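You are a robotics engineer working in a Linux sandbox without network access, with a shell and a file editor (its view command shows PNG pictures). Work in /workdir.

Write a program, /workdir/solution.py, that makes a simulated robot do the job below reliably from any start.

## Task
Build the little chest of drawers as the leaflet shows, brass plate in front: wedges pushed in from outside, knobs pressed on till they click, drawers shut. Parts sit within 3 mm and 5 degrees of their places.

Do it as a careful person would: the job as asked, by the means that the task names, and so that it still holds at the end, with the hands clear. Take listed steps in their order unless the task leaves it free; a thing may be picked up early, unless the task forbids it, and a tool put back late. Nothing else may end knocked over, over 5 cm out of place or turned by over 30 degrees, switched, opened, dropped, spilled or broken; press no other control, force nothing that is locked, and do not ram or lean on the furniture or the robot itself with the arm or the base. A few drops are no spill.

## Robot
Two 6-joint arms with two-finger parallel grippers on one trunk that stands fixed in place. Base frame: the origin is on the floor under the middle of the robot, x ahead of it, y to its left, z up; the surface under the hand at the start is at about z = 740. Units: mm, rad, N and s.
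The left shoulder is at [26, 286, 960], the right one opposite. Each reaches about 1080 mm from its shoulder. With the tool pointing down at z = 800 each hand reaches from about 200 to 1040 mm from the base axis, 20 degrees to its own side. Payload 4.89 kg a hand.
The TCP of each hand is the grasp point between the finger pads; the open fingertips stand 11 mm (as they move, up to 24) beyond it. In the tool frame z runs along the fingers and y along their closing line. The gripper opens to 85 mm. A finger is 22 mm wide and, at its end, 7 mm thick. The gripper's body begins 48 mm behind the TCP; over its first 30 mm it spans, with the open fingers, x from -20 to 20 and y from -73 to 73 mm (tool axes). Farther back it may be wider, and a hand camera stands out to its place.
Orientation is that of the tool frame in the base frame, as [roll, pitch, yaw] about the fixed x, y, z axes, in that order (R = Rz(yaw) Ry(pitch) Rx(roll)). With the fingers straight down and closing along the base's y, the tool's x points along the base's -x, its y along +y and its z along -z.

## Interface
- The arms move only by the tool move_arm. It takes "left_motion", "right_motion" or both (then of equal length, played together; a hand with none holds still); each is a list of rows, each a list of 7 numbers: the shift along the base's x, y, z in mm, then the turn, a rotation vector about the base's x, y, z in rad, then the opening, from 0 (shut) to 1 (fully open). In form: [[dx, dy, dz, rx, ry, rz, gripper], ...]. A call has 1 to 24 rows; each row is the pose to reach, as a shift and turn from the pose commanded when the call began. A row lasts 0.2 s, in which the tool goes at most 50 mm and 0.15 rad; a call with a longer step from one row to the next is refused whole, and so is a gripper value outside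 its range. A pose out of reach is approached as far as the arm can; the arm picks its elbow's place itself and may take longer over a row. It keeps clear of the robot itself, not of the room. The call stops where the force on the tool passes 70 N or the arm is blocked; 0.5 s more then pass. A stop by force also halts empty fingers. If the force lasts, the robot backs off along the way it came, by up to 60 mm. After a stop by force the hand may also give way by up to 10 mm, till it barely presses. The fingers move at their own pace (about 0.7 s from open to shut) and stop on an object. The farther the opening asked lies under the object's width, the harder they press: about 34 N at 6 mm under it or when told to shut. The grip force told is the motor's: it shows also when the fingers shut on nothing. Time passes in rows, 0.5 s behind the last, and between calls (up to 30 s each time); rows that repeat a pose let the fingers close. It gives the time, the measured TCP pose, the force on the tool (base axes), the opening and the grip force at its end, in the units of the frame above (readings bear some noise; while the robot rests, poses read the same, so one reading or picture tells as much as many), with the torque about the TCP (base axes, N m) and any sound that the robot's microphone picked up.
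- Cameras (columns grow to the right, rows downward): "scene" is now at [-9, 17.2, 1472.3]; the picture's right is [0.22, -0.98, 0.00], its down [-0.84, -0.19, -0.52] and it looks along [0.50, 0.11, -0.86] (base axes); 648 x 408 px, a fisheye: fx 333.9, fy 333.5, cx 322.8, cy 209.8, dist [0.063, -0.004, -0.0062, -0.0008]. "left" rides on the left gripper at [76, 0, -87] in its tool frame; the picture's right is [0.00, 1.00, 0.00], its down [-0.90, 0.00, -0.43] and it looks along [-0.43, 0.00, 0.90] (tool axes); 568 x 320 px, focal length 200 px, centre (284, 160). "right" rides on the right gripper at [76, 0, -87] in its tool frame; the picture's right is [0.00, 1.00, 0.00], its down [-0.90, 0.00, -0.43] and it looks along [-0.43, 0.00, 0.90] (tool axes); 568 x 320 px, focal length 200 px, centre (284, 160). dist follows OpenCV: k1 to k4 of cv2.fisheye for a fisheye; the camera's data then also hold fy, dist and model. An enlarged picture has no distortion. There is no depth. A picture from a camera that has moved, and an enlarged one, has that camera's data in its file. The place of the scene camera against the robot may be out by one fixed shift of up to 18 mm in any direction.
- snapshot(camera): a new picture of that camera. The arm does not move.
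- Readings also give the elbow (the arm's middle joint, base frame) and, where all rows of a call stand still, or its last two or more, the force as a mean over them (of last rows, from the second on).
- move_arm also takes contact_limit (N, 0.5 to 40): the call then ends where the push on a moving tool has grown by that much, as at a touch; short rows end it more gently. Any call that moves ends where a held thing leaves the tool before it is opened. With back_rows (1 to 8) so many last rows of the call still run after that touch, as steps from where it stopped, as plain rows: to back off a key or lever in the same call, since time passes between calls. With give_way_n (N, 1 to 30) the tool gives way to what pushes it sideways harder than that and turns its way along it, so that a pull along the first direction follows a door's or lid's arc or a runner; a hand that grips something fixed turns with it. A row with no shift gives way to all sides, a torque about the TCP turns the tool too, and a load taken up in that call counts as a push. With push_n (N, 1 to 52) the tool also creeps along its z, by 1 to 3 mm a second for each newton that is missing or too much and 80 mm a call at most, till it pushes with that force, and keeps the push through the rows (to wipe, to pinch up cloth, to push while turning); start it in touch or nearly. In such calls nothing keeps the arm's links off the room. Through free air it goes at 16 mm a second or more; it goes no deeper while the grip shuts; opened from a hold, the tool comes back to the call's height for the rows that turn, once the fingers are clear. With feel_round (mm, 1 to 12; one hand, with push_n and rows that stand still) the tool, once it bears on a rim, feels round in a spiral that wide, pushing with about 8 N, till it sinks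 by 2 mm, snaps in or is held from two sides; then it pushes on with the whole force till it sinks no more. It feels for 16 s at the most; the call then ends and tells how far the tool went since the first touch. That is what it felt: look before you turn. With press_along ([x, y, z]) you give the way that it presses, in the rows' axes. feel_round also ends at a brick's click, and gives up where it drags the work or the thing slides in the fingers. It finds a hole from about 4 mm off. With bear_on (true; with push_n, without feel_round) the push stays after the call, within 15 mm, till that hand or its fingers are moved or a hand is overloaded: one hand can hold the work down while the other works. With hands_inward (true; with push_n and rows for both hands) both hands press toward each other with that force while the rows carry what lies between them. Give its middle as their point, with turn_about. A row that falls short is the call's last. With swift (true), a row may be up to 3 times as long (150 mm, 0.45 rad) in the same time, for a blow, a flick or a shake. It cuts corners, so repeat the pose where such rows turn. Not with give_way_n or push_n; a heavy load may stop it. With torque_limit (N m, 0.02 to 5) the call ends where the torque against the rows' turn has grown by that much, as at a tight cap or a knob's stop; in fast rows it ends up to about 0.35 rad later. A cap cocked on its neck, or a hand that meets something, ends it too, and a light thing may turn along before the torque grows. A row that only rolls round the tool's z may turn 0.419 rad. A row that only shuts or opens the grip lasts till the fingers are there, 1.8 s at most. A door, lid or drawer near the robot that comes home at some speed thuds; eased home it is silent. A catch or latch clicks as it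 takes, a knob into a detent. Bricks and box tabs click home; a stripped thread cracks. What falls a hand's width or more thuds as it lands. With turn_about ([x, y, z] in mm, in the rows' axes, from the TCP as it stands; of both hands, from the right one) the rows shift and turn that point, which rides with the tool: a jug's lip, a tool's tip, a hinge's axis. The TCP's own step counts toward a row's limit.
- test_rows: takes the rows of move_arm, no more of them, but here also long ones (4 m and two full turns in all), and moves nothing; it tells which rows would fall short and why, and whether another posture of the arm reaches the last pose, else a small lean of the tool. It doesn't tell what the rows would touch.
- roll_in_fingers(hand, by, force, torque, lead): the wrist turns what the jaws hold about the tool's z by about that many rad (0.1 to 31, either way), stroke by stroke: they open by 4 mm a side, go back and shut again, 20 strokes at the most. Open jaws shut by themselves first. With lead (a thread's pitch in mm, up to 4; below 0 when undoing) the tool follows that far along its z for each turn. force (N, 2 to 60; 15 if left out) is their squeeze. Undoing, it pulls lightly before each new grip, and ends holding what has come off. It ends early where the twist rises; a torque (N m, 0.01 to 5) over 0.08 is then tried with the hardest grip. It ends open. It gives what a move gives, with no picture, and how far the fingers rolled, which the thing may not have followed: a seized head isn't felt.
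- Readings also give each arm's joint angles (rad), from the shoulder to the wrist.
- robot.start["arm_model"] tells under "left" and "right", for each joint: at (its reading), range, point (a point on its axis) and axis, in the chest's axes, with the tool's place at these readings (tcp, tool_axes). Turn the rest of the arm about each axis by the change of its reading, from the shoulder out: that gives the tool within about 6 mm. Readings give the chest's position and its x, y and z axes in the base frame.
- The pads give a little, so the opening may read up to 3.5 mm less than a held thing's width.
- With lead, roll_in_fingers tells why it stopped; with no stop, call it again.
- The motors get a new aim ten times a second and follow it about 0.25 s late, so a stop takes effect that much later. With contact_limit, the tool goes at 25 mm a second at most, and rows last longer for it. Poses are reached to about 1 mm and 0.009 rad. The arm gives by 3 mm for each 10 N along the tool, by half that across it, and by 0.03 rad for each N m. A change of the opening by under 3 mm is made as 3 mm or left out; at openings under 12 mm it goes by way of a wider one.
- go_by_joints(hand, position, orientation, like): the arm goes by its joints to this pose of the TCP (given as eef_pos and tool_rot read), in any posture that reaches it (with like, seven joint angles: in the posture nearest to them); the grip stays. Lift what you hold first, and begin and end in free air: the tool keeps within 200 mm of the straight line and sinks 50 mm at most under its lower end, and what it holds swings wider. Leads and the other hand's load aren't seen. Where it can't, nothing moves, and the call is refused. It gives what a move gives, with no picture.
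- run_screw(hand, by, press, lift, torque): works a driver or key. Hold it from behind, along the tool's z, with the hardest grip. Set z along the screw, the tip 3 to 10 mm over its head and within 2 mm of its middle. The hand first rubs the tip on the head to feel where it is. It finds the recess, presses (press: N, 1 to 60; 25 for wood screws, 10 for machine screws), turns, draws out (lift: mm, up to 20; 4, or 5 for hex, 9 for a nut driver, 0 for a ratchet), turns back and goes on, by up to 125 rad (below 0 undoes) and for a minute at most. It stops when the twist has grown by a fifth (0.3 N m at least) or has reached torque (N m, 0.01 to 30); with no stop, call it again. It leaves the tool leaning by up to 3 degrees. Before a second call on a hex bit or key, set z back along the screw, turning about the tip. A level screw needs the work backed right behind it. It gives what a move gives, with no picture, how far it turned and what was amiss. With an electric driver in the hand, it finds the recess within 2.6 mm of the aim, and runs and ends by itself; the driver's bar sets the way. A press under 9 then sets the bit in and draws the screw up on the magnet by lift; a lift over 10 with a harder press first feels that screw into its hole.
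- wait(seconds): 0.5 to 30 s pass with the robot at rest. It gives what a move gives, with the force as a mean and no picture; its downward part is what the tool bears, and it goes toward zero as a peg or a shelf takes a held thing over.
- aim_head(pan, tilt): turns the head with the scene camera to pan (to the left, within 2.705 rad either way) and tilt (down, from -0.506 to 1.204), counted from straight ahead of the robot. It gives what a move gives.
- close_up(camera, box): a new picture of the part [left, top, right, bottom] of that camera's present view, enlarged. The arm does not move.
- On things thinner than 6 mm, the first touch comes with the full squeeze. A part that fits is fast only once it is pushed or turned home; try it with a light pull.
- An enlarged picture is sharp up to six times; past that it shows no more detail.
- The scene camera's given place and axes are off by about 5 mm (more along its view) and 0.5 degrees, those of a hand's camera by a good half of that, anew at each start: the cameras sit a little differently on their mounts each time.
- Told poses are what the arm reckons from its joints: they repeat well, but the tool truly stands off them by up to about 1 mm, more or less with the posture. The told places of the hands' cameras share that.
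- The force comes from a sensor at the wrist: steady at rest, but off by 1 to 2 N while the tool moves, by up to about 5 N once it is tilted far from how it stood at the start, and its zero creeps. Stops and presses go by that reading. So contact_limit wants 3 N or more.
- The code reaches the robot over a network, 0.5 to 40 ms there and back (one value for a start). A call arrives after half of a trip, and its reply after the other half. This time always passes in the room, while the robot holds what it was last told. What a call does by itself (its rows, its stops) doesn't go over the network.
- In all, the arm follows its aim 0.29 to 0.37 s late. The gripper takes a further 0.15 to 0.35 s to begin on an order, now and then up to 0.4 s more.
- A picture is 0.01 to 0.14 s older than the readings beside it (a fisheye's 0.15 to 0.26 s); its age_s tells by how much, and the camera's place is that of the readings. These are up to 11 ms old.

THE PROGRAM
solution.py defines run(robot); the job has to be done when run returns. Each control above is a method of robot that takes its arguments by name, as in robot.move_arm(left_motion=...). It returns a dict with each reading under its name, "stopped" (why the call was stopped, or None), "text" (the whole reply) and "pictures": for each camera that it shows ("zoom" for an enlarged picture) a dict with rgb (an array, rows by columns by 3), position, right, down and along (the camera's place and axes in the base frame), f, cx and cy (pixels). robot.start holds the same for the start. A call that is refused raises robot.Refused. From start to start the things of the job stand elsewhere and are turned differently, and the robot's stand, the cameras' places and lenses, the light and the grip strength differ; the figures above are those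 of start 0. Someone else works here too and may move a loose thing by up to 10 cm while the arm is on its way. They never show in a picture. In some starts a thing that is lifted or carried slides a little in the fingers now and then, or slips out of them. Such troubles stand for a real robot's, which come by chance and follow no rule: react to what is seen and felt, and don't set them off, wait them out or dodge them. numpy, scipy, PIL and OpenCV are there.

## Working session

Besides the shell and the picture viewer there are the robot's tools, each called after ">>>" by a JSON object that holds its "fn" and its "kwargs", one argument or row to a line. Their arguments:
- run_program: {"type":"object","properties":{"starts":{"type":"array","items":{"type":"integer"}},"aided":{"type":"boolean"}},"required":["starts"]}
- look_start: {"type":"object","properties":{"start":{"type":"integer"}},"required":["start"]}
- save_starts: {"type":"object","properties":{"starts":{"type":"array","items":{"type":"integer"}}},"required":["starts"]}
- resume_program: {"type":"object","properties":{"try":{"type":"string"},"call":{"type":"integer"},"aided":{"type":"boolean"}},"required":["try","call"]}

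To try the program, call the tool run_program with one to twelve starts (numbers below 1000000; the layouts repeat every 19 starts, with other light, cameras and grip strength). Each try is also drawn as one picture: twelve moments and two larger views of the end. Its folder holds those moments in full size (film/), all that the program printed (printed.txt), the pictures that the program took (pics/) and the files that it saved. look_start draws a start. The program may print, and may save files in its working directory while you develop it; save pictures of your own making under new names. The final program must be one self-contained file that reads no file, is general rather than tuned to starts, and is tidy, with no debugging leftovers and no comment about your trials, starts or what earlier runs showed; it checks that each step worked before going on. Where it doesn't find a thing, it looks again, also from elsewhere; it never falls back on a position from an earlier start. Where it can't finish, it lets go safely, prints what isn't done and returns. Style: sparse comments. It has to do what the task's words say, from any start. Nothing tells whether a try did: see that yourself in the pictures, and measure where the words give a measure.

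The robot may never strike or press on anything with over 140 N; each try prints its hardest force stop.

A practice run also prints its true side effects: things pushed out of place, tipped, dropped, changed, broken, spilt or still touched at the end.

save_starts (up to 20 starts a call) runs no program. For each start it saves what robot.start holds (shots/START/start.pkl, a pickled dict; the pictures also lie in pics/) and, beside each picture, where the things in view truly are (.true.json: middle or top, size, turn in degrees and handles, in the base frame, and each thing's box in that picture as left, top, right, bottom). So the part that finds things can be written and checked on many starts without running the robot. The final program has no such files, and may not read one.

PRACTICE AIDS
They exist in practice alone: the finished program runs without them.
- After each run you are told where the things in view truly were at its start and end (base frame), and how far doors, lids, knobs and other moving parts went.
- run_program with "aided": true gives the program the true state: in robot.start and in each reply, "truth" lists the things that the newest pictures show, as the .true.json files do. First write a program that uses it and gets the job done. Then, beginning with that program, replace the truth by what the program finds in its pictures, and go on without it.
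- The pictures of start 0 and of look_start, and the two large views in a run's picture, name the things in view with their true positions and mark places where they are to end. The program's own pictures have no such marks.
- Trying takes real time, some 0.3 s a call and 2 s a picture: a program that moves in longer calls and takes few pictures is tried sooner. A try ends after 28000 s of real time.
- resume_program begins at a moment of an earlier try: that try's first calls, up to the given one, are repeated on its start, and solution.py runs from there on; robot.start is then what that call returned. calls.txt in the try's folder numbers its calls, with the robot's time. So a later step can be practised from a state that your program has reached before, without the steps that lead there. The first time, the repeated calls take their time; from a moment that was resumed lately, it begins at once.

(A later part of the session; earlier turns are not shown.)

```bash
cd /workdir && cat src/d_vision.py src/g_hand.py
```

```text
# ---------------------------------------------------------------- seeing

class View:
    """An undistorted picture and the pose of its camera (x right, y down, z along)."""

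    def __init__(self, picture, correction=np.eye(4)):
        self.rgb = np.asarray(picture['rgb'])
        self.f, self.centre = picture['f'], np.array([picture['cx'], picture['cy']])
        self.size = np.array(self.rgb.shape[1::-1])
        self.told = camera_pose(picture)
        self.pose = self.told @ correction
        self.tone = cv2.GaussianBlur(self.rgb.astype(np.float32), (0, 0), 0.7)
        self.blockers = []

    @property
    def eye(self):
        return self.pose[:3, 3]

    def project(self, points):
        local = (points - self.eye) @ self.pose[:3, :3]
        return self.centre + self.f * local[..., :2] / np.maximum(local[..., 2:], 1.0)

    def rays(self, pixels):
        flat = (np.asarray(pixels, float) - self.centre) / self.f
        return np.concatenate([flat, np.ones_like(flat[..., :1])], -1) @ self.pose[:3, :3].T

    def on_plane(self, pixels, height):
        rays = self.rays(pixels)
        return self.eye + rays * (height - self.eye[2]) / np.minimum(rays[..., 2:], -1e-3)

    def pixel_size(self, point):
        return max((point - self.eye) @ self.pose[:3, 2], 30.0) / self.f

    def shows(self, points, others=(), border=3):
        pixels = self.project(points)
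        seen = ((pixels > border) & (pixels < self.size - border)).all(1)
        for shape, pose, margin in [(*other, -0.005) for other in others] + self.blockers:
            if seen.any():
                back = inv(pose)
                seen[seen] = ~shape.hides(place(back, points[seen]), place(back, self.eye), margin)
        return seen

    def sample(self, image, pixels):
        where = (pixels - 0.5).astype(np.float32)
        return cv2.remap(image, where[..., 0], where[..., 1], cv2.INTER_LINEAR, borderMode=cv2.BORDER_REPLICATE)


def camera_pose(picture):
    pose = shift(*picture['position'])
    pose[:3, :3] = Rotation.from_matrix(np.array([picture[k] for k in ('right', 'down', 'along')]).T).as_matrix()
    return pose


def visible_edges(view, shape, pose, others=()):
    """Edge points in sight: their pixels, their normals in the picture, and how a step of the pose shifts them."""
    eye = place(inv(pose), view.eye)
    sight = unit(eye - shape.points)
    outline = (sight * shape.n1).sum(1) * (sight * shape.n2).sum(1) < 0
    keep = np.flatnonzero((outline | ~shape.soft) & (np.abs((sight * shape.along).sum(1)) < 0.97))
    keep = keep[view.shows(place(pose, shape.points[keep]), [(shape, pose), *others])]
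    points = place(pose, shape.points[keep])
    pixels = view.project(points)
    along = unit(view.project(points + 0.1 * shape.along[keep] @ pose[:3, :3].T) - pixels)
    normals, local = along[:, ::-1] * [1, -1], (points - view.eye) @ view.pose[:3, :3]
    slope = (np.c_[normals, -(normals * local[:, :2]).sum(1) / local[:, 2]] * view.f / local[:, 2:]) @ view.pose[:3, :3].T
    return pixels, normals, np.c_[slope, np.cross(points - pose[:3, 3], slope)]


def edge_slopes(view, shape, pose, others):
    """How the edge points that the view would show shift with the shape's pose, turns counted at its radius."""
    return visible_edges(view, shape, pose, others)[2] / np.repeat([1, shape.radius], 3)


def doubt_left(slopes):
    return np.trace(np.linalg.inv(slopes.T @ slopes + 0.1 * np.eye(6)))


class EdgeScan:
    """Contrast across a shape's edges in one view."""
    STEP = 0.5

    def __init__(self, view, shape, pose, others, spread):
        pixels, normals, self.jacobian = visible_edges(view, shape, pose, others)
        self.count = len(pixels)
        if not self.count:
            return
        self.reach = int(np.clip(np.linalg.norm(self.jacobian @ spread, axis=1).max() + 4, 5, 70) / self.STEP)
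        self.offsets = np.arange(-self.reach, self.reach + 1) * self.STEP
        lines = pixels[:, None] + normals[:, None] * (np.arange(-self.reach - 2, self.reach + 3) * self.STEP)[:, None]
        aside = normals[:, None, ::-1] * [1, -1]
        tones = np.mean([view.sample(view.tone, lines + k * aside) for k in (-2, -1, 0, 1, 2)], axis=0)
        rise = tones[:, 4:] - tones[:, :-4]
        self.contrast = np.linalg.norm(rise, axis=2)
        relative = ((rise / (tones[:, :-4] + rise / 2 + 25)) ** 2).sum(2)
        self.strength = relative / (relative + 0.12 ** 2)

    def score(self, steps, blur):
        """Summed edge strength after each of the steps."""
        stride = 1 + self.count // 200
        merit = cv2.GaussianBlur(self.strength[::stride], (0, 1), max(blur / self.STEP, 0.5))
        columns = (steps @ self.jacobian[::stride].T / self.STEP + self.reach).astype(np.float32)
        rows = np.broadcast_to(np.arange(len(merit), dtype=np.float32), columns.shape)
        return stride * cv2.remap(merit, columns, rows, cv2.INTER_NEAREST, borderMode=cv2.BORDER_REPLICATE).sum(1)

    def nearest(self, step, width):
        """For each point the offset and weight of the edge that best explains it after the step."""
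        left, mid, right = self.contrast[:, :-2], self.contrast[:, 1:-1], self.contrast[:, 2:]
        peak = (mid > left) & (mid >= right)
        offsets = self.offsets[1:-1] + self.STEP * 0.5 * (right - left) / np.maximum(2 * mid - left - right, 1e-6) * peak
        miss = offsets - (self.jacobian @ step)[:, None]
        weight = peak * self.strength[:, 1:-1] * np.exp(-0.5 * (miss / width) ** 2)
        best = np.arange(self.count), weight.argmax(1)
        return offsets[best], weight[best]


def leeway(shifts, turns, frame=np.eye(4), lever=np.zeros(3)):
    """Columns: how far a pose at the lever's end may be off along (mm) and about (degrees) the frame's axes."""
    axes = frame[:3, :3]
    return np.block([[axes * shifts, np.cross((axes * rad(turns)).T, lever).T], [np.zeros((3, 3)), axes * rad(turns)]])


CLOSE = leeway((2.5, 2.5, 2.5), (1, 1, 1))


class Fit:
    """The pose, near a guess, at which a shape's edges lie on those in the views."""

    def __init__(self, views, shape, guess, spread, others=(), search=True):
        self.pose, self.match, self.count, self.information = guess, 0.0, 0, np.zeros((6, 6))
        used = np.zeros(6)
        for stage in range(0 if search else 1, 3):
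            scans = [EdgeScan(view, shape, self.pose, others, spread * (stage == 0)) for view in views]
            scans = [scan for scan in scans if scan.count]
            self.count = sum(scan.count for scan in scans)
            if self.count < 8:
                self.match = 0.0
                return
            change = self._search(scans, spread) if stage == 0 else np.zeros(6)
            change = self._settle(scans, spread, used, change, (1.5, 1.0, 0.7)[stage])
            used += change
            self.pose = moved(self.pose, spread @ change)
        self.match = np.concatenate([scan.nearest(spread @ change, 1.0)[1] for scan in scans]).mean()

    @staticmethod
    def _search(scans, spread):
        random = np.random.default_rng(0)
        swing = np.median(np.concatenate([np.linalg.norm(scan.jacobian @ spread, axis=1) for scan in scans]))
        best = np.zeros((1, 6))
        for scale, count in ((1.0, 4000), (0.3, 2000), (0.12, 1000), (0.05, 600)):
            tries = best[random.integers(len(best), size=count)] + scale * random.uniform(-1, 1, (count, 6))
            tries = np.vstack([best, np.clip(tries, -1.1, 1.1)])
            scores = sum(scan.score(tries @ spread.T, max(0.12 * scale * swing, 0.5)) for scan in scans)
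            best = tries[np.argsort(-scores * (1 - 0.01 * (tries ** 2).sum(1)))[:12]]
        return best[0]

    def _settle(self, scans, spread, used, change, width):
        jacobian = np.vstack([scan.jacobian for scan in scans])
        slopes = jacobian @ spread
        for _ in range(4):
            offsets, weights = map(np.concatenate, zip(*(scan.nearest(spread @ change, width) for scan in scans)))
            weights = weights * 0.5
            change = np.linalg.solve(slopes.T @ (slopes * weights[:, None]) + 4 * np.eye(6),
                                     slopes.T @ (weights * offsets) - 4 * used)
        self.information = jacobian.T @ (jacobian * weights[:, None])
        return change


def calibrated(sightings, doubt, height):
    """The camera's offset from its told pose that makes several fits of one resting part agree.

    Returns that offset, the part's pose and the worst disagreement left. Sightings are (view, fit) pairs."""
    start = flattened(sightings[0][1].pose)
    start[2, 3] = sightings[0][1].pose[2, 3]

    def misses(change):
        offset, pose = moved(np.eye(4), change[:6]), moved(start, np.r_[change[6:9], 0, 0, change[9]])
        rows = [change[:6] / doubt, [(pose[2, 3] - height) / 0.3]]
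        for view, fit in sightings:
            expected = view.pose @ inv(view.told @ offset) @ pose
            noise = np.linalg.inv(fit.information + 1e-3 * np.eye(6)) + np.diag([0.2] * 3 + [0.001] * 3) ** 2
            rows.append(np.linalg.solve(np.linalg.cholesky(noise), step_between(fit.pose, expected)))
        return np.concatenate(rows)

    change = least_squares(misses, np.zeros(10), x_scale=[1, 1, 1, 0.003, 0.003, 0.003, 1, 1, 1, 0.01]).x
    return moved(np.eye(4), change[:6]), moved(start, np.r_[change[6:9], 0, 0, change[9]]), np.abs(misses(change)).max()


def reconciled(views, fits, guesses, spreads):
    """Poses of a part and of the chest that best explain their fits, keyed like these by (view, thing).

    All that view 1 shows may be off by one small step. The chest counts less, since its parts have play."""
    links, discord = {}, leeway((1.5, 1.5, 1.5), (0.4, 0.4, 0.4))
    for view, thing in itertools.product((0, 1), repeat=2):
        lever = np.eye(6)
        lever[:3, 3:] = np.cross(guesses[thing][:3, 3] - guesses[0][:3, 3], np.eye(3))
        own = [spread * (i == thing) for i, spread in enumerate(spreads)]
        links[view, thing] = np.hstack(own + [view * lever @ discord])
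    normal, pull = 4 * np.eye(18), np.zeros(18)
    for (view, thing), fit in fits.items():
        weight = links[view, thing].T @ fit.information * views[view].pixel_size(guesses[0][:3, 3]) ** 2 * (4.0, 1.5)[thing]
        normal += weight @ links[view, thing]
        pull += weight @ step_between(guesses[thing], fit.pose)
    change = np.linalg.solve(normal, pull)
    return {key: moved(guesses[key[1]], link @ change) for key, link in links.items()}


def flattened(pose):
    return shift(*pose[:3, 3]) @ turn(Z, heading_of(pose[:3, 0]))


def stitched(pictures, f=900.0):
    """One picture from several enlargements of the same camera's view."""
    spans = [(np.array([(0, 0), p['rgb'].shape[1::-1]]) - (p['cx'], p['cy'])) * f / p['f'] for p in pictures]
    low, high = np.min(spans, axis=(0, 1)), np.max(spans, axis=(0, 1))
    width, height = (high - low).astype(int)
    total, weight = np.zeros((height, width, 3), np.float32), np.full((height, width, 1), 1e-6, np.float32)
    for picture, span in zip(pictures, spans):
        scale = f / picture['f']
        warp = np.c_[np.eye(2) * scale, span[0] - low + (scale - 1) / 2]
        rows, columns = (np.minimum(np.arange(n), np.arange(n)[::-1]) for n in picture['rgb'].shape[:2])
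        fade = cv2.warpAffine(np.minimum.outer(rows, columns).astype(np.float32), warp, (width, height))[..., None]
        total += fade * cv2.warpAffine(picture['rgb'], warp, (width, height), borderMode=cv2.BORDER_REPLICATE)
        weight += fade
    return {**pictures[0], 'rgb': (total / weight).astype(np.uint8), 'f': f, 'cx': -low[0], 'cy': -low[1]}



class Link:
    """The robot and its latest readings."""

    def __init__(self, robot):
        self.robot, self.readings, self.rested, self.clicks = robot, robot.start, True, 0

    def call(self, name, **arguments):
        count_call()
        try:
            reply = getattr(self.robot, name)(**arguments)
        except self.robot.Refused as refusal:
            raise Failed(f'the robot refused: {refusal}') from None
        truly(reply, name)
        sounds = [line for line in reply['text'].splitlines() if line.startswith('heard')]
        self.clicks += any('snap' in sound or 'click' in sound for sound in sounds)
        if 'left_eef_pos' in reply:
            self.readings, self.rested = reply, name == 'wait'
        return reply

    def rest(self):
        """Lets the arms creep to their end, so that the readings go with the next picture."""
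        if not self.rested:
            self.call('wait', seconds=0.6)

    def close_up(self, camera, box):
        return self.call('close_up', camera=camera, box=[int(round(edge)) for edge in box])['pictures']['zoom']


class Head:
    """The head's camera, whose told place is put right by what the hands see."""
    DOUBT = np.array([12, 12, 5, 0.008, 0.008, 0.008])

    def __init__(self, link):
        self.link, self.view, self.rise, self.error, self.anchors = link, None, 0.0, np.zeros(6), {}

    def look(self):
        self.link.call('aim_head', pan=0.0, tilt=0.9)
        self.link.rest()
        self.view = View(stitched([self.link.close_up('scene', (left, top, left + 190, top + 190))
                                   for left in (138, 318) for top in (25, 205)]))
        self.view.colours = Colours(self.view, table_tint(self.view.rgb))
        return self.amend(self.error)

    def amend(self, error):
        self.error, self.view.pose = error, moved(raised(self.view.told, self.rise), error)
        return self.view

    def learn(self, things):
        """Learns from the things that are sure, and shifts the others to match."""
        seen = [thing for thing in things if thing.pixel is not None]
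        self.anchors.update({thing: np.r_[thing.pixel, thing.middle] for thing in seen if thing.sure})
        pairs = np.reshape(list(self.anchors.values()), (-1, 5))

        def misses(error):
            return np.r_[error / self.DOUBT, (self.amend(error).project(pairs[:, 2:]) - pairs[:, :2]).ravel()]

        self.amend(least_squares(misses, self.error, x_scale=self.DOUBT, loss='soft_l1', f_scale=2.0).x)
        for thing in seen:
            if not thing.sure:
                thing.pose = shift(*self.view.on_plane(thing.pixel, thing.middle[2]) - thing.middle) @ thing.pose


class Hand:
    def __init__(self, link, name):
        start = link.robot.start
        self.link, self.name = link, name
        self.shoulder = np.add(start['chest position'], start['arm_model'][name]['point'][0])
        self.berth = shift(360, np.sign(self.shoulder[1]) * 450, 1100) @ pointing()
        self.camera = View(start['pictures'][name])
        self.mount = inv(self.pose) @ self.camera.told
        self.lens, self.tint = None, None
        self.aim, self.opening = self.pose, SPAN
        self.thing, self.grip, self.hold, self.source = None, None, None, None
        self.way_out, self.mishaps = None, collections.Counter()

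    def reading(self, name):
        return np.array(self.link.readings[f'{self.name}_{name}'], float)

    @property
    def pose(self):
        pose = shift(*self.reading('eef_pos'))
        pose[:3, :3] = Rotation.from_euler('xyz', self.reading('tool_rot')).as_matrix()
        return pose

    @property
    def width(self):
        return float(self.reading('grip_width'))

    @property
    def body(self):
        width = round(self.width if self.thing else self.opening)
        return gripper(width, width)

    @property
    def load(self):
        return (self.thing.shape, self.grip) if self.thing else None

    def balls(self):
        return Posture(self.shoulder, self.pose).balls(self.width)

    def holds(self):
        return self.width > 2.5

    def follow(self, poses, opening=None, loaded=False, **options):
        """Moves through the poses; tells whether a touch ended the move."""
        self.opening = self.opening if opening is None else opening
        for first in range(0, len(poses), 20):
            part = poses[first:first + 20]
            rows = [[*map(float, step_between(self.aim, pose)), float(np.clip(self.opening / SPAN, 0, 1))] for pose in part]
            reply = self.link.call('move_arm', **{f'{self.name}_motion': rows}, **options)
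            heard(reply)
            astray = gap_between(self.pose, part[-1])[0] > (25 if loaded else 6)
            self.aim = self.pose if reply['stopped'] or astray or 'push_n' in options else part[-1]
            if self.thing and (not self.holds() or 'left the tool' in (reply['stopped'] or '')):
                raise Failed(f'the {self.thing.kind} slipped out of the {self.name} hand')
            if options and (reply['stopped'] or astray):
                return True
            if reply['stopped'] or astray:
                raise Failed(f"the {self.name} hand was stopped: {reply['stopped'] or 'it fell short'}")
        return False

    def glide(self, pose, opening=None, pace=24.0, **options):
        return self.follow(straight(self.aim, pose, pace) + [pose], opening, **options)

    def corrected(self, pose):
        """The aim that takes out the arm's present lag on the way to the pose."""
        return moved(pose, step_between(self.pose, self.aim))

    def settle(self, pose, tolerance=0.45, **options):
        if self.glide(pose, **options):
            raise Failed(f'the {self.name} hand met something on its way')
        for _ in range(3):
            distance, angle = gap_between(self.pose, pose)
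            if distance < tolerance and angle < 0.2:
                break
            self.follow([self.corrected(pose)] * 2)

    def withdraw(self):
        """Leaves a tight place, or one at which the hand presses."""
        if self.way_out is not None:
            pose, self.way_out = self.way_out, None
            self.glide(pose, pace=10, loaded=True)
            self.aim = self.aim if gap_between(self.aim, self.pose)[0] < 3 else self.pose

    def feel_in(self, start, end, force, nudges, tolerance=3.5):
        """Goes from start to end, with one nudge after the other where it meets a rim; tells whether it got there."""
        for k, nudge in enumerate(nudges):
            self.settle(nudge @ start, **({} if k else {'contact_limit': 10}))
            self.glide(self.corrected(nudge @ end), pace=3, contact_limit=force)
            note('   feel', step_between(nudge @ end, self.pose)[:3], self.reading('ft_force'))
            if gap_between(self.pose, nudge @ end)[0] < tolerance:
                return True
        return False

    def press(self, direction, force, depth):
        """Pushes on by up to the depth till it meets that force, then gives way till it barely presses."""
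        free = self.reading('ft_force')
        self.glide(shift(*depth * direction) @ self.aim, pace=1.2, contact_limit=force)
        for _ in range(4):
            load = (free - self.reading('ft_force')) @ direction
            note('   press', load)
            if load < 2.5:
                break
            self.follow([shift(*-direction * load / 4.5) @ self.aim], loaded=True)
        self.aim = self.pose

    def set_fingers(self, opening):
        self.follow([self.aim], opening)

    def equip(self, view, tool, width=None):
        """Notes in the view what the hand itself hides."""
        view.blockers = [(fingers(round(width or self.width)), tool, 0.3), (PALM, tool, 0.0)]
        return view

    def imagined(self, tool, width=None):
        """The camera's view from that tool pose, with no picture in it."""
        view = copy.copy(self.camera)
        view.pose = tool @ self.mount
        return self.equip(view, tool, width)

    def look(self, points=None):
        """A picture, enlarged to the points if there are any."""
        self.link.rest()
        if points is None:
            picture = self.link.call('snapshot', camera=self.name)['pictures'][self.name]
        else:
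            pixels, size = self.imagined(self.pose).project(points), self.camera.size
            box = np.clip([pixels.min(0) - 3, pixels.max(0) + 3], 0, size)
            half = np.maximum((box[1] - box[0]) / 2, size / 11)
            middle = np.clip(box.mean(0), half, size - half)
            picture = self.link.close_up(self.name, np.r_[middle - half, middle + half])
        view = View({**picture, 'position': place(self.pose, self.mount[:3, 3])}, LEVEL if self.lens is None else self.lens)
        if self.tint is None:
            self.tint = table_tint(view.rgb)
        view.colours = Colours(view, self.tint)
        return self.equip(view, self.pose)
```

```bash
cd /workdir && cat runs/027_start90085/printed.txt; grep -l "fell short" runs/*/printed.txt; for f in $(grep -l "fell short" runs/*/log.txt); do echo $f; grep -B8 -A14 "SETBACK.*fell short" $f | cut -c1-200 | head -40; done
```

```text
Setback: the right hand was stopped: it fell short
Setback: the shelf is not where it was
The chest is built.
runs/009_start8/printed.txt
runs/011_start13/printed.txt
runs/013_start13/printed.txt
runs/017_start8/printed.txt
runs/019_start46/printed.txt
runs/024_start3027/printed.txt
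runs/027_start90085/printed.txt
```

```bash
cd /workdir && cat src/f_arm.py; cat src/a_dev.py | head -104
```

```text
# ---------------------------------------------------------------- the arms

SPAN = 85.0
UPPER_ARM, FOREARM, WRIST_OFFSET, WRIST_LINK, TOOL_LENGTH = 425.0, 392.0, 134.0, 100.0, 242.0
TRUNK = Body([box((-300, 166), both(560), (0, 800)), box((-200, 70), both(120), (0, 1550))])
PALM = Body([box(both(20), both(40), (-140, -48))])


def fingertip(opening):
    """How far the fingertips stand beyond the tool point."""
    return np.interp(opening, (0, 13, 30, 51, 60, 73, 85), (24.1, 24.7, 23.7, 20.9, 19.0, 15.4, 11.2))


@functools.lru_cache(None)
def gripper(least, most):
    """The room that the gripper takes at all openings between the two."""
    tip, inner, outer = fingertip(least), least / 2, most / 2
    solids = [hull(box(both(20), both(outer + 22), (tip - 45,)), box(both(20), both(max(outer + 30, 48)), (tip - 62,)),
                   box(both(20), both(62 + outer / 4), (-78,))),
              hull(ring(40, -78, 8), ring(48, -95, 8), ring(48, -140, 8)),
              hull(box((35,), both(24), (-122, -98)), box((97,), both(24), (-77,)), box((108,), both(24), (-101, -122)))]
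    for side in (1, -1):
        solids += [box(both(11), (side * inner, side * (outer + 7)), (tip - 8, tip)),
                   box(both(11), (side * inner, side * (outer + 13.5)), (tip - 36, tip - 7.5)),
                   hull(box(both(11), (side * inner, side * (outer + 13.5)), (tip - 32,)),
                        box(both(15), (side * inner, side * (outer + 30)), (tip - 43, tip - 56)))]
    return Body(solids)


@functools.lru_cache(None)
def fingers(opening):
    return Body(gripper(opening, opening).solids[3:])


class Posture:
    """The elbow-up posture of an arm for one tool pose or an array of them."""

    def __init__(self, shoulder, tools):
        side, along = np.sign(shoulder[1]), tools[..., :3, 2]
        self.shoulder, self.tools = shoulder, tools
        self.wrist = tools[..., :3, 3] - TOOL_LENGTH * along
        x, y = np.moveaxis(self.wrist - shoulder, -1, 0)[:2]
        self.radius = np.hypot(x, y)
        pan = np.arctan2(y, x) + side * np.arcsin(WRIST_OFFSET / np.maximum(self.radius, WRIST_OFFSET))
        self.outward = side * np.stack([-np.sin(pan), np.cos(pan), 0 * pan], -1)
        self.link = side * unit(np.cross(along, self.outward))
        self.line = self.wrist - WRIST_LINK * self.link + WRIST_OFFSET * self.outward - shoulder
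        self.spare = UPPER_ARM + FOREARM - np.linalg.norm(self.line, axis=-1)
        link_x, link_y = ((self.link * tools[..., :3, axis]).sum(-1) for axis in (0, 1))
        self.roll = np.degrees(np.arctan2(link_y, -link_x))
        self.tilt = np.degrees(np.arccos(np.clip(-along[..., 2], -1, 1)))
        self.possible = (self.spare > 10) & (self.spare < 650) & (np.abs(self.roll) < 168) & (self.tilt < 66)
        self.possible &= self.radius > 220  # with the wrist right over the shoulder, the elbow swings into the trunk

    def strain(self):
        stretch = 3 * np.exp(-self.spare.clip(0) / 35) + np.exp((self.spare - 610) / 25)
        return np.where(self.possible, stretch + 0.2 * (self.roll / 120) ** 2 + (self.roll / 165) ** 10, np.inf)

    def arm_balls(self):
        """Centres and radii of balls that cover the arm down to the gripper."""
        length = np.linalg.norm(self.line)
        ahead = (UPPER_ARM ** 2 - FOREARM ** 2 + length ** 2) / (2 * length)
        up = np.sign(self.shoulder[1]) * unit(np.cross(self.line, self.outward))
        elbow = self.shoulder + self.line * ahead / length + up * np.sqrt(max(UPPER_ARM ** 2 - ahead ** 2, 0))
        end, inward, along = self.shoulder + self.line, -WRIST_OFFSET * self.outward, self.tools[:3, 2]
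        links = [(self.shoulder + inward, elbow + inward, 80, 8), (elbow + inward, elbow, 70, 3), (elbow, end, 52, 9),
                 (end - 0.1 * inward, end + inward, 50, 5), (end + inward - 20 * self.link, self.wrist, 50, 4),
                 (self.wrist - 20 * along, self.wrist + 100 * along, 48, 5)]
        return np.vstack([np.c_[np.linspace(a, b, count), np.full(count, radius)] for a, b, radius, count in links])

    def balls(self, opening):
        hand = np.array([(0, 0, -105, 50), (0, 0, -62, 32), (80, 0, -99, 38), (48, 0, -110, 28)]
                        + [ball for y in (1, -1) for ball in ((0, y * 46, -62, 32), (0, y * (opening / 2 + 14), -25, 26),
                                                              (0, y * (opening / 2 + 5), 8, 20))], float)
        return np.vstack([self.arm_balls(), np.c_[place(self.tools, hand[:, :3]), hand[:, 3]]])


def ball_gap(some, others):
    return (cdist(some[:, :3], others[:, :3]) - some[:, 3:] - others[:, 3]).min()


def straight(a, b, length=45.0, angle=7.5):
    """Poses from a, left out, to b, in steps of at most that length and angle."""
    distance, degrees = gap_between(a, b)
    count, step = int(max(distance / length, degrees / angle)) + 1, step_between(a, b)
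    return [moved(a, step * (i + 1) / count) for i in range(count)]


class Room:
    """The free room for one hand among the things, the table, the wall behind it and the other arm."""
    ENOUGH = 20.0

    def __init__(self, hand, table, things, other_arm=None):
        self.hand, self.table, self.other_arm = hand, table, other_arm
        self.clouds = [place(pose, shape.cloud).T.astype(np.float32) for shape, pose in things]
        self.bounds = np.array([(*place(pose, shape.middle), shape.radius) for shape, pose in things]).reshape(-1, 4)

    def near(self, point, reach):
        close = np.linalg.norm(self.bounds[:, :3] - point, axis=1) < self.bounds[:, 3] + reach
        return np.hstack([self.clouds[i] for i in np.flatnonzero(close)] + [np.zeros((3, 0), np.float32)])

    def body_gap(self, body, pose, enough=ENOUGH):
        back = inv(pose).astype(np.float32)
        points = back[:3, :3] @ self.near(place(pose, body.middle), body.radius + enough) + back[:3, 3:]
        return body.gap_to(points, min(enough, place(pose, body.corners)[:, 2].min() - TABLE + 1.1))

    def tightness(self, body, pose):
        """A cost that grows as the body comes near to the things."""
        back = inv(pose).astype(np.float32)
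        points = back[:3, :3] @ self.near(place(pose, body.middle), body.radius + 6) + back[:3, 3:]
        return 1.5 * np.exp(1 - body.gap_to(points, 6) / 1.5)

    def arm_gap(self, tool):
        """The arm's least gap, less a margin for what the balls leave out."""
        posture = Posture(self.hand.shoulder, tool)
        if not posture.possible:
            return -np.inf
        balls = posture.balls(SPAN / 2)
        wrist = balls[17:-10]
        gaps = [(wrist[:, 2] - wrist[:, 3]).min() - TABLE - 15, -(TRUNK.depth(balls[11:, :3]) + balls[11:, 3]).max() - 10]
        if self.table is not None:
            gaps.append((self.table.high[1] - place(inv(self.table.pose), balls[:, :3])[:, 1] - balls[:, 3]).min())
        if self.other_arm is not None:
            gaps.append(ball_gap(balls, self.other_arm) - 5)
        points = self.near(posture.wrist, 200).T[::6]
        if len(points):
            gaps.append((cdist(wrist[:, :3], points).min(1) - wrist[:, 3]).min() - 8)
        return min(gaps)

    def gap(self, tool, body, load=None):
        load_gap = self.body_gap(load[0], tool @ load[1]) if load else np.inf
        return min(self.body_gap(body, tool), self.arm_gap(tool), load_gap)

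    def clears(self, tool, body):
        return self.body_gap(body, tool, 1.6) > 1.5 and self.arm_gap(tool) > 1.5

    def swing(self, a, b):
        """Poses from a to b on a straight line, the tool turning as the wrist's joints do."""
        rolls = [Posture(self.hand.shoulder, pose).roll for pose in (a, b)]
        poses = [a]
        for share in np.linspace(0, 1, 2 + int(max(abs(rolls[1] - rolls[0]), gap_between(a, b)[1]) / 25))[1:]:
            pose = a + share * (b - a)
            along = unit(pose[:3, 2])
            across = unit(np.cross(along, X))
            pose[:3, :3] = np.c_[np.cross(across, along), across, along]
            poses.append(pose @ turn(Z, np.interp(share, (0, 1), rolls) - Posture(self.hand.shoulder, pose).roll))
        path, last = [], a
        fine = [pose for p, q in zip(poses, poses[1:]) for pose in straight(p, q, 10, 1.7)]
        for before, pose in zip([a] + fine, fine):
            if np.any(np.array(gap_between(last, pose)) > (48, 8.3)):
                path.append(before)
                last = before
        return path + [b]

    def drawn_in(self, tool, pull):
        """The pose pulled towards the shoulder, as far as the arm has room to fold."""
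        pull = np.clip(Posture(self.hand.shoulder, tool).radius - 290, 0, pull)
        return shift(*pull * unit((self.hand.shoulder - tool[:3, 3]) * (1, 1, 0))) @ tool

    def path(self, a, b, body, load=None):
        """A free way from a to b that rises no higher than it must."""
        ends = min(self.gap(a, body, load), self.gap(b, body, load))
        kinds = (np.clip(ends - 1, 8, 14), max(a[2, 3], b[2, 3])), (4, max(a[2, 3], b[2, 3])), (np.clip(ends - 1, 1, 4), 0)
        for (need, level), height, pull in itertools.product(kinds, (0, 30, 60, 100, 150, 210, 280), (0, 90, 200)):
            tops = [self.drawn_in(raised(pose, max(level - pose[2, 3], 0) + height), pull) for pose in (a, b)]
            if not Posture(self.hand.shoulder, np.array(tops)).possible.all():
                continue
            middle = self.swing(*tops)
            checks = (pose for p, q in zip(tops[:1] + middle, middle) for pose in straight(p, q, 4 * need + 18, 9))
            if all(self.gap(pose, body, load) > need for pose in itertools.chain(tops, checks)):
                note('  path', need, level, height, pull) if need <= 4 else None
                legs = straight(a, tops[0], 24), straight(tops[1], b, 24)
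                if all(self.gap(pose, body, load) > min(ends - 1, need, 6) for pose in legs[0] + legs[1]):
                    return straight(a, tops[0]) + middle + straight(tops[1], b)
        raise Failed(f'no free way for the {self.hand.name} hand')

    def reaches(self, tool):
        """Whether the hand, as it is now, has a free way to the pose."""
        hand = self.hand
        try:
            return self.gap(tool, hand.body, hand.load) > 0 and bool(self.path(hand.aim, tool, hand.body, hand.load))
        except Failed:
            return False


import pickle, time, os, sys, re, traceback
NOTES = True
RESUME = None
LOG = 'log.txt'
CALLS = [0]
np.set_printoptions(precision=2, suppress=True, linewidth=200)
T0 = time.time()


def note(*words):
    if NOTES:
        with open(LOG, 'a') as file:
            print(*[round(float(w), 2) if isinstance(w, (float, np.floating)) else w for w in words], file=file, flush=True)


def count_call():
    CALLS[0] += 1


def heard(reply):
    for line in reply['text'].split('\n'):
        if re.search('sound|heard|click|thud|crack', line):
            note('  HEARD', CALLS[0], line[:150])
    if reply['stopped'] and 'as much as was asked' not in reply['stopped']:
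        note('  STOPPED', CALLS[0], reply['stopped'][:200])


def truly(reply, name):
    things = reply.get('truth') or []
    things = things['things'] if isinstance(things, dict) else things
    base = [t for t in things if t['name'] == 'chest plinth']
    if base and name == 'close_up':
        back = inv(shift(*base[0]['centre']) @ turn(Z, base[0]['yaw']) @ shift(z=9))
        note('      TRUE', base[0]['centre'], base[0]['yaw'], *[f"{t['name'].replace('chest ', '')[:6]}{place(back, t['centre']).round(1).tolist()}" for t in things
                              if t is not base[0] and np.linalg.norm(place(back, t['centre'])[:2]) < 110])


def trace(job, trouble):
    where = ' < '.join(f'{f.name}:{f.lineno}' for f in reversed(traceback.extract_tb(trouble.__traceback__)[1:]))
    note('SETBACK at call', CALLS[0], type(trouble).__name__, trouble, '|', where)


def show(name, view, items):
    os.makedirs('seen', exist_ok=True)
    scale = 2 if view.size[0] < 700 else 1
    im = cv2.resize((255 * (view.rgb / 255.) ** .75).astype(np.uint8), None, fx=scale, fy=scale, interpolation=cv2.INTER_CUBIC)
    for k, (shape, pose) in enumerate(items):
        if view.shows(place(pose, shape.corners), border=-100).any():
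            px = visible_edges(view, shape, pose, [o for j, o in enumerate(items) if j != k])[0]
            for u, v in px:
                cv2.circle(im, (int((u * scale - .5) * 16), int((v * scale - .5) * 16)), 12, [(0, 255, 255), (255, 255, 0), (255, 0, 255), (0, 255, 0)][k % 4], -1, cv2.LINE_AA, 4)
    with open(f"seen/{CALLS[0]:04d}_{name.replace(' ', '_')}.pkl", 'wb') as file:
        pickle.dump((view.pose, [pose for _, pose in items]), file)
    cv2.putText(im, f'{CALLS[0]} {name}', (8, 30), 0, 1, (255, 255, 255), 2)
    cv2.imwrite(f"seen/{CALLS[0]:04d}_{name.replace(' ', '_')}.jpg", im[..., ::-1], [1, 80])


class Saver(pickle.Pickler):
    def persistent_id(self, obj):
        if obj is self.robot:
            return 'robot',
        if isinstance(obj, Group):
            return 'chest',
        if isinstance(obj, Shape):
            return 'shape', [k for k in SHAPES if SHAPES[k] is obj][0]
        if isinstance(obj, Hold):
            return 'hold', *[(k, v.index(obj)) for k, v in HOLDS.items() if obj in v][0]
        if isinstance(obj, Colours):
            return 'none',
        if isinstance(obj, np.ndarray) and obj.dtype == np.float32 and obj.size > 1e5:
            return 'none',
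        if isinstance(obj, type) and globals().get(obj.__name__) is obj:
            return 'class', obj.__name__


class Loader(pickle.Unpickler):
    def persistent_load(self, key):
        return {'robot': lambda: self.robot, 'chest': lambda: None, 'shape': lambda k: SHAPES[k], 'none': lambda: None,
                'hold': lambda k, i: HOLDS[k][i], 'class': lambda k: globals()[k]}[key[0]](*key[1:])


def checkpoint(job):
    note(f'== call {CALLS[0]} clock {job.link.readings["clock"]} real {time.time() - T0:.0f} cpu {time.process_time():.0f}:', job.steps[0][0])
    job.link.readings = {key: value for key, value in job.link.readings.items() if key not in ('pictures', 'truth')}
    with open(f'state{CALLS[0]}.pkl', 'wb') as file:
        saver = Saver(file)
        saver.robot = job.link.robot
        saver.dump((vars(job), CALLS[0]))


def load_job(path, robot=None):
    loader = Loader(open(path, 'rb'))
    loader.robot = robot
    job = Job.__new__(Job)
    state, CALLS[0] = loader.load()
    vars(job).update(state)
    job.steps = PLACES[len(PLACES) - len(job.steps):]
    if len(job.scene.built) > 1:
        job.scene.chest_shape = job.chest.shape = Group(job.scene.built)
    view = job.head.view
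    view.colours = Colours(view, table_tint(view.rgb))
    return job
```

```bash
cd /workdir && for r in 024_start3027 027_start90085; do echo $r; cat runs/$r/printed.txt; grep -n aim_head runs/$r/calls.txt; done; ls runs/027_start90085/pics | head -5; sed -n 50,110p runs/027_start90085/calls.txt | tr '\n' ';'
```

```text
024_start3027
Setback: the right hand was stopped: it fell short
Setback: the drawer is not where it was
Setback: the knob does not go in
Setback: the knob has shifted too far in the fingers
Setback: no free way for the right hand
Setback: no free way for the right hand
Setback: no free way for the right hand
Setback: no free way for the right hand
Setback: no free way for the right hand
Setback: no free way for the right hand
Not done: knob
3:3 7.4 s aim_head
168:168 350.8 s aim_head
460:460 923.3 s aim_head
912:912 1772.5 s aim_head
931:931 1807.0 s aim_head
938:938 1812.5 s aim_head
945:945 1817.6 s aim_head
952:952 1822.8 s aim_head
959:959 1827.9 s aim_head
966:966 1833.5 s aim_head
027_start90085
Setback: the right hand was stopped: it fell short
Setback: the shelf is not where it was
The chest is built.
3:3 7.5 s aim_head
213:213 409.2 s aim_head
382:382 728.4 s aim_head
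000_left.json
000_left.png
000_right.json
000_right.png
000_scene.json
50 102.7 s move_arm;51 104.6 s move_arm;52 105.7 s wait;53 105.7 s close_up;54 110.7 s move_arm;55 112.2 s move_arm;56 113.9 s move_arm;57 118.7 s move_arm;58 119.8 s move_arm;59 120.9 s wait;60 120.9 s close_up;61 122.4 s move_arm;62 123.5 s move_arm;63 124.5 s move_arm;64 125.7 s move_arm;65 127.5 s move_arm;66 129.5 s move_arm;67 131.2 s move_arm;68 135.0 s move_arm;69 139.9 s move_arm;70 141.3 s move_arm;71 142.5 s wait;72 142.5 s close_up;73 142.5 s close_up;74 147.2 s move_arm;75 148.2 s move_arm;76 149.3 s move_arm;77 150.4 s move_arm;78 152.5 s move_arm;79 153.8 s move_arm;80 155.7 s move_arm;81 156.8 s wait;82 156.8 s close_up;83 156.9 s close_up;84 163.2 s move_arm;85 166.2 s move_arm;86 167.3 s wait;87 167.3 s close_up;88 168.6 s move_arm;89 169.7 s move_arm;90 170.8 s move_arm;91 171.8 s move_arm;92 173.7 s move_arm;93 175.0 s move_arm;94 176.7 s move_arm;95 179.7 s move_arm;96 184.2 s move_arm;97 185.3 s wait;98 185.3 s close_up;99 185.3 s close_up;100 189.9 s move_arm;101 191.0 s move_arm;102 192.1 s move_arm;103 193.2 s move_arm;104 195.3 s move_arm;105 196.6 s move_arm;106 198.5 s move_arm;107 199.6 s wait;108 199.6 s close_up;109 199.7 s close_up;110 205.8 s move_arm;
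```

```bash
cd /workdir && sed -n 195,225p runs/027_start90085/calls.txt | tr '\n' ';'; echo; sed -n 150,175p runs/024_start3027/calls.txt | tr '\n' ';'; echo; ls runs/027_start90085/pics | grep png | awk -F_ '$1>185 && $1<222' | tr '\n' ' '; ls runs/024_start3027/pics | grep png | awk -F_ '$1>140 && $1<175' | tr '\n' ' '; sed -n '/== call 177/,/== call 255/p' runs/029_start90085/log.txt | cut -c1-160
```

```text
195 375.2 s move_arm;196 380.1 s move_arm;197 381.2 s wait;198 381.2 s close_up;199 381.2 s close_up;200 386.1 s move_arm;201 387.1 s move_arm;202 388.2 s move_arm;203 389.3 s move_arm;204 391.0 s move_arm;205 392.1 s move_arm;206 393.2 s move_arm;207 394.7 s wait;208 396.2 s move_arm;209 401.0 s move_arm;210 402.3 s move_arm;211 407.1 s move_arm;212 408.2 s move_arm;213 409.2 s aim_head;214 410.3 s wait;215 410.3 s close_up;216 410.3 s close_up;217 410.4 s close_up;218 410.4 s close_up;219 418.2 s move_arm;220 419.5 s move_arm;221 424.3 s move_arm;222 425.4 s wait;223 425.4 s close_up;224 425.5 s close_up;225 430.5 s move_arm;
150 312.0 s close_up;151 317.8 s move_arm;152 318.9 s move_arm;153 320.8 s move_arm;154 325.7 s move_arm;155 327.2 s move_arm;156 328.3 s wait;157 328.3 s close_up;158 329.6 s move_arm;159 330.7 s move_arm;160 331.8 s move_arm;161 332.9 s move_arm;162 334.8 s move_arm;163 336.1 s move_arm;164 337.8 s move_arm;165 343.4 s move_arm;166 344.9 s wait;167 349.8 s move_arm;168 350.8 s aim_head;169 351.9 s wait;170 351.9 s close_up;171 351.9 s close_up;172 351.9 s close_up;173 352.0 s close_up;174 360.6 s move_arm;175 361.7 s move_arm;
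190_zoom.png 201_zoom.png 202_zoom.png 209_zoom.png 210_zoom.png 211_zoom.png 212_zoom.png 217_zoom.png 218_zoom.png 149_zoom.png 150_zoom.png 160_zoom.png 161_zoom.png 167_zoom.png == call 177 clock 340.5 real 429 cpu 71: cover
take cover left 0.28 [776.97 221.76 740.44]
      TRUE [692.0, 20.0, 749.0] -71.0 left s[-64.5, 0.0, 51.0] right [63.9, 1.3, 51.0] partit[0.3, -5.4, 34.0] backbo[-0.2, 39.2, 39.0]
  inspect cover [0.7] 355 [ 0.11  1.09 -0.46  0.02  0.04  0.32]
  at grasp [-0.11  0.07  0.6 ] [0.1 0.2 0.2]
  width 16.0 [-0.3 -0.2  0.1]
  watch 25 [-1.7  -1.53 -1.51]
      TRUE [692.0, 20.0, 749.0] -71.0 left s[-64.5, 0.0, 51.0] right [63.9, 1.3, 51.0] partit[0.3, -5.4, 34.0] backbo[-0.2, 39.2, 39.0] cover [0.9, -0.3, 158.0]
      TRUE [692.0, 20.0, 749.0] -71.0 left s[-64.5, 0.0, 51.0] right [63.9, 1.3, 51.0] partit[0.3, -5.4, 34.0] backbo[-0.2, 39.2, 39.0] cover [0.9, -0.3, 158.0]
   fit plinth [0.5  0.77] [0.38 0.77] [0.51 0.77]
   fit cover [0.74 0.86] [0.76 0.86] [0.76 0.86]
  measure [-0.4 -0.1  0.  -0.1  0.3  0. ] [ 0.   0.1 -0.6] [ 0.   0.4 -0. ]
   feel [-0.1   0.11  1.73] [-0.7  0.8  1.9]
  entered 0 True 0.0 [-0.14 -0.06  1.73] [-0.7  0.8  1.9]
      TRUE [692.0, 20.0, 749.0] -71.0 left s[-63.6, -0.3, 51.0] right [63.9, 1.3, 51.0] partit[0.3, -5.4, 34.0] backbo[-0.6, 38.3, 39.0] cover [0.0, 0.0, 99.0]
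      TRUE [692.0, 20.0, 749.0] -71.0 left s[-63.6, -0.3, 51.0] right [63.9, 1.3, 51.0] partit[0.3, -5.4, 34.0] backbo[-0.6, 38.3, 39.0] cover [0.0, 0.0, 99.0]
   fit plinth [0.62 0.77] [0.62 0.77] [0.62 0.77]
   fit cover [0.7  0.79] [0.7  0.79] [0.7  0.79]
  measure [ 0.2 -0.1 -0.   0.   0.   0.1] [-0.1 -0.   0.4] [ 0.   0.2 -0. ]
  sits [ 0.04  0.27 -0.17 -0.05  0.03 -0.12]
== call 206 clock 393.8 real 497 cpu 78: wedge
take wedge right 1.09 [ 560.22 -258.29  739.62]
      TRUE [692.0, 20.0, 749.0] -71.0 left s[-63.6, -0.3, 51.0] right [63.9, 1.3, 51.0] partit[0.3, -5.4, 34.0] backbo[-0.6, 38.3, 39.0] cover [0.0, 0.0, 99.0]
  inspect wedge [0.78] 152 [ 0.09 -0.67 -0.25 -0.11 -0.02 -0.06]
  at grasp [-0.23 -0.44  0.32] [ 0.3 -0.7 -0.1]
  width 14.0 [ 0.3 -0.7  0.2]
  watch 5 [-0.09  0.02  0.08]
      TRUE [692.0, 20.0, 749.0] -71.0 left s[-63.6, -0.3, 51.0] right [63.9, 1.3, 51.0] partit[0.3, -5.4, 34.0] backbo[-0.6, 38.3, 39.0] cover [0.0, 0.0, 99.0]
      TRUE [692.0, 20.0, 749.0] -71.0 left s[-63.6, -0.3, 51.0] right [63.9, 1.3, 51.0] partit[0.3, -5.4, 34.0] backbo[-0.6, 38.3, 39.0] cover [0.0, 0.0, 99.0]
   fit plinth [0.65 0.57] [0.65 0.57] [0.65 0.57]
   fit wedge [0.8  0.84] [0.8  0.85] [0.68 0.86]
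  measure [-0.5  0.8  0.6  0.7  0.3  0. ] [ 0.4 -0.5  0.2] [0.5 0.6 0.2]
   feel [-0.42  0.08 -0.24] [-0.4  0.3  0.5]
  entered 0 True 13.0 [-0.22 -0.37 -0.24] [-0.4  0.3  0.5]
      TRUE [692.0, 20.0, 749.0] -71.0 left s[-63.6, -0.3, 51.0] right [63.9, 1.3, 51.0] partit[0.3, -5.4, 34.0] backbo[-0.6, 38.3, 39.0] cover [0.0, 0.0, 99.0] 
      TRUE [692.0, 20.0, 749.0] -71.0 left s[-63.6, -0.3, 51.0] right [63.9, 1.3, 51.0] partit[0.3, -5.4, 34.0] backbo[-0.6, 38.3, 39.0] cover [0.0, 0.0, 99.0] 
   fit plinth [0.73 0.59] [0.73 0.59] [0.73 0.59]
   fit wedge [0.7  0.76] [0.77 0.  ] [0.58 0.83]
  measure [-0.2  0.2 -0.2 -0.4 -0.2  0.1] [ 0.3  0.4 -0.2] [0.3 0.2 0.3]
  seen [-13.11  -1.02   1.02   0.1   -0.9   -0.2 ] 13.09 13.36 13
      TRUE [692.0, 20.0, 749.0] -71.0 left s[-63.6, -0.3, 51.0] right [63.9, 1.3, 51.0] partit[0.3, -5.4, 34.0] backbo[-0.6, 38.3, 39.0] cover [0.0, 0.0, 99.0] 
      TRUE [692.0, 20.0, 749.0] -71.0 left s[-63.6, -0.3, 51.0] right [63.9, 1.3, 51.0] partit[0.3, -5.4, 34.0] backbo[-0.6, 38.3, 39.0] cover [0.0, 0.0, 99.0] 
   fit plinth [0.64 0.58] [0.64 0.58] [0.64 0.58]
   fit wedge [0.77 0.65] [0.77 0.65] [0.75 0.7 ]
  measure [ 0.3  0.  -0.9 -0.2 -0.4  0.3] [-0.2  0.   0.1] [0.4 0.2 0.1]
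  sits [-12.98  -0.54  -0.01   0.39  -1.28   0.1 ]
  steady [ 0.2   0.18 -0.57] [-4.6 -2.1 30.7] 20.0
   press 5.4
   press 3.53
   press 0.4
  pushed (10, 0) [-0.74  0.61 -0.13] [-0.5  0.5 -0.2]
  watch 36 [-0.27 -0.21 -0.17]
      TRUE [693.0, 20.0, 749.0] -71.0 left s[-63.6, -0.3, 51.0] right [63.6, 0.3, 51.0] partit[0.3, -5.4, 34.0] backbo[0.4, 37.9, 39.0] cover [0.0, 0.0, 99.0] t
      TRUE [693.0, 20.0, 749.0] -71.0 left s[-63.6, -0.3, 51.0] right [63.6, 0.3, 51.0] partit[0.3, -5.4, 34.0] backbo[0.4, 37.9, 39.0] cover [0.0, 0.0, 99.0] t
   fit plinth [0.6  0.63] [0.62 0.63] [0.62 0.63]
   fit wedge [0.   0.82] [0.   0.82] [0.   0.83]
  measure [ 0.4 -0.8  0.1  0.2  0.1 -0.2] [ 0.7 -0.2  0.1] [-0.2  0.7  0.1]
  sits [ 0.55 -0.67  0.1   0.02  0.26 -0.01]
== call 255 clock 486.2 real 658 cpu 88: wedge
```

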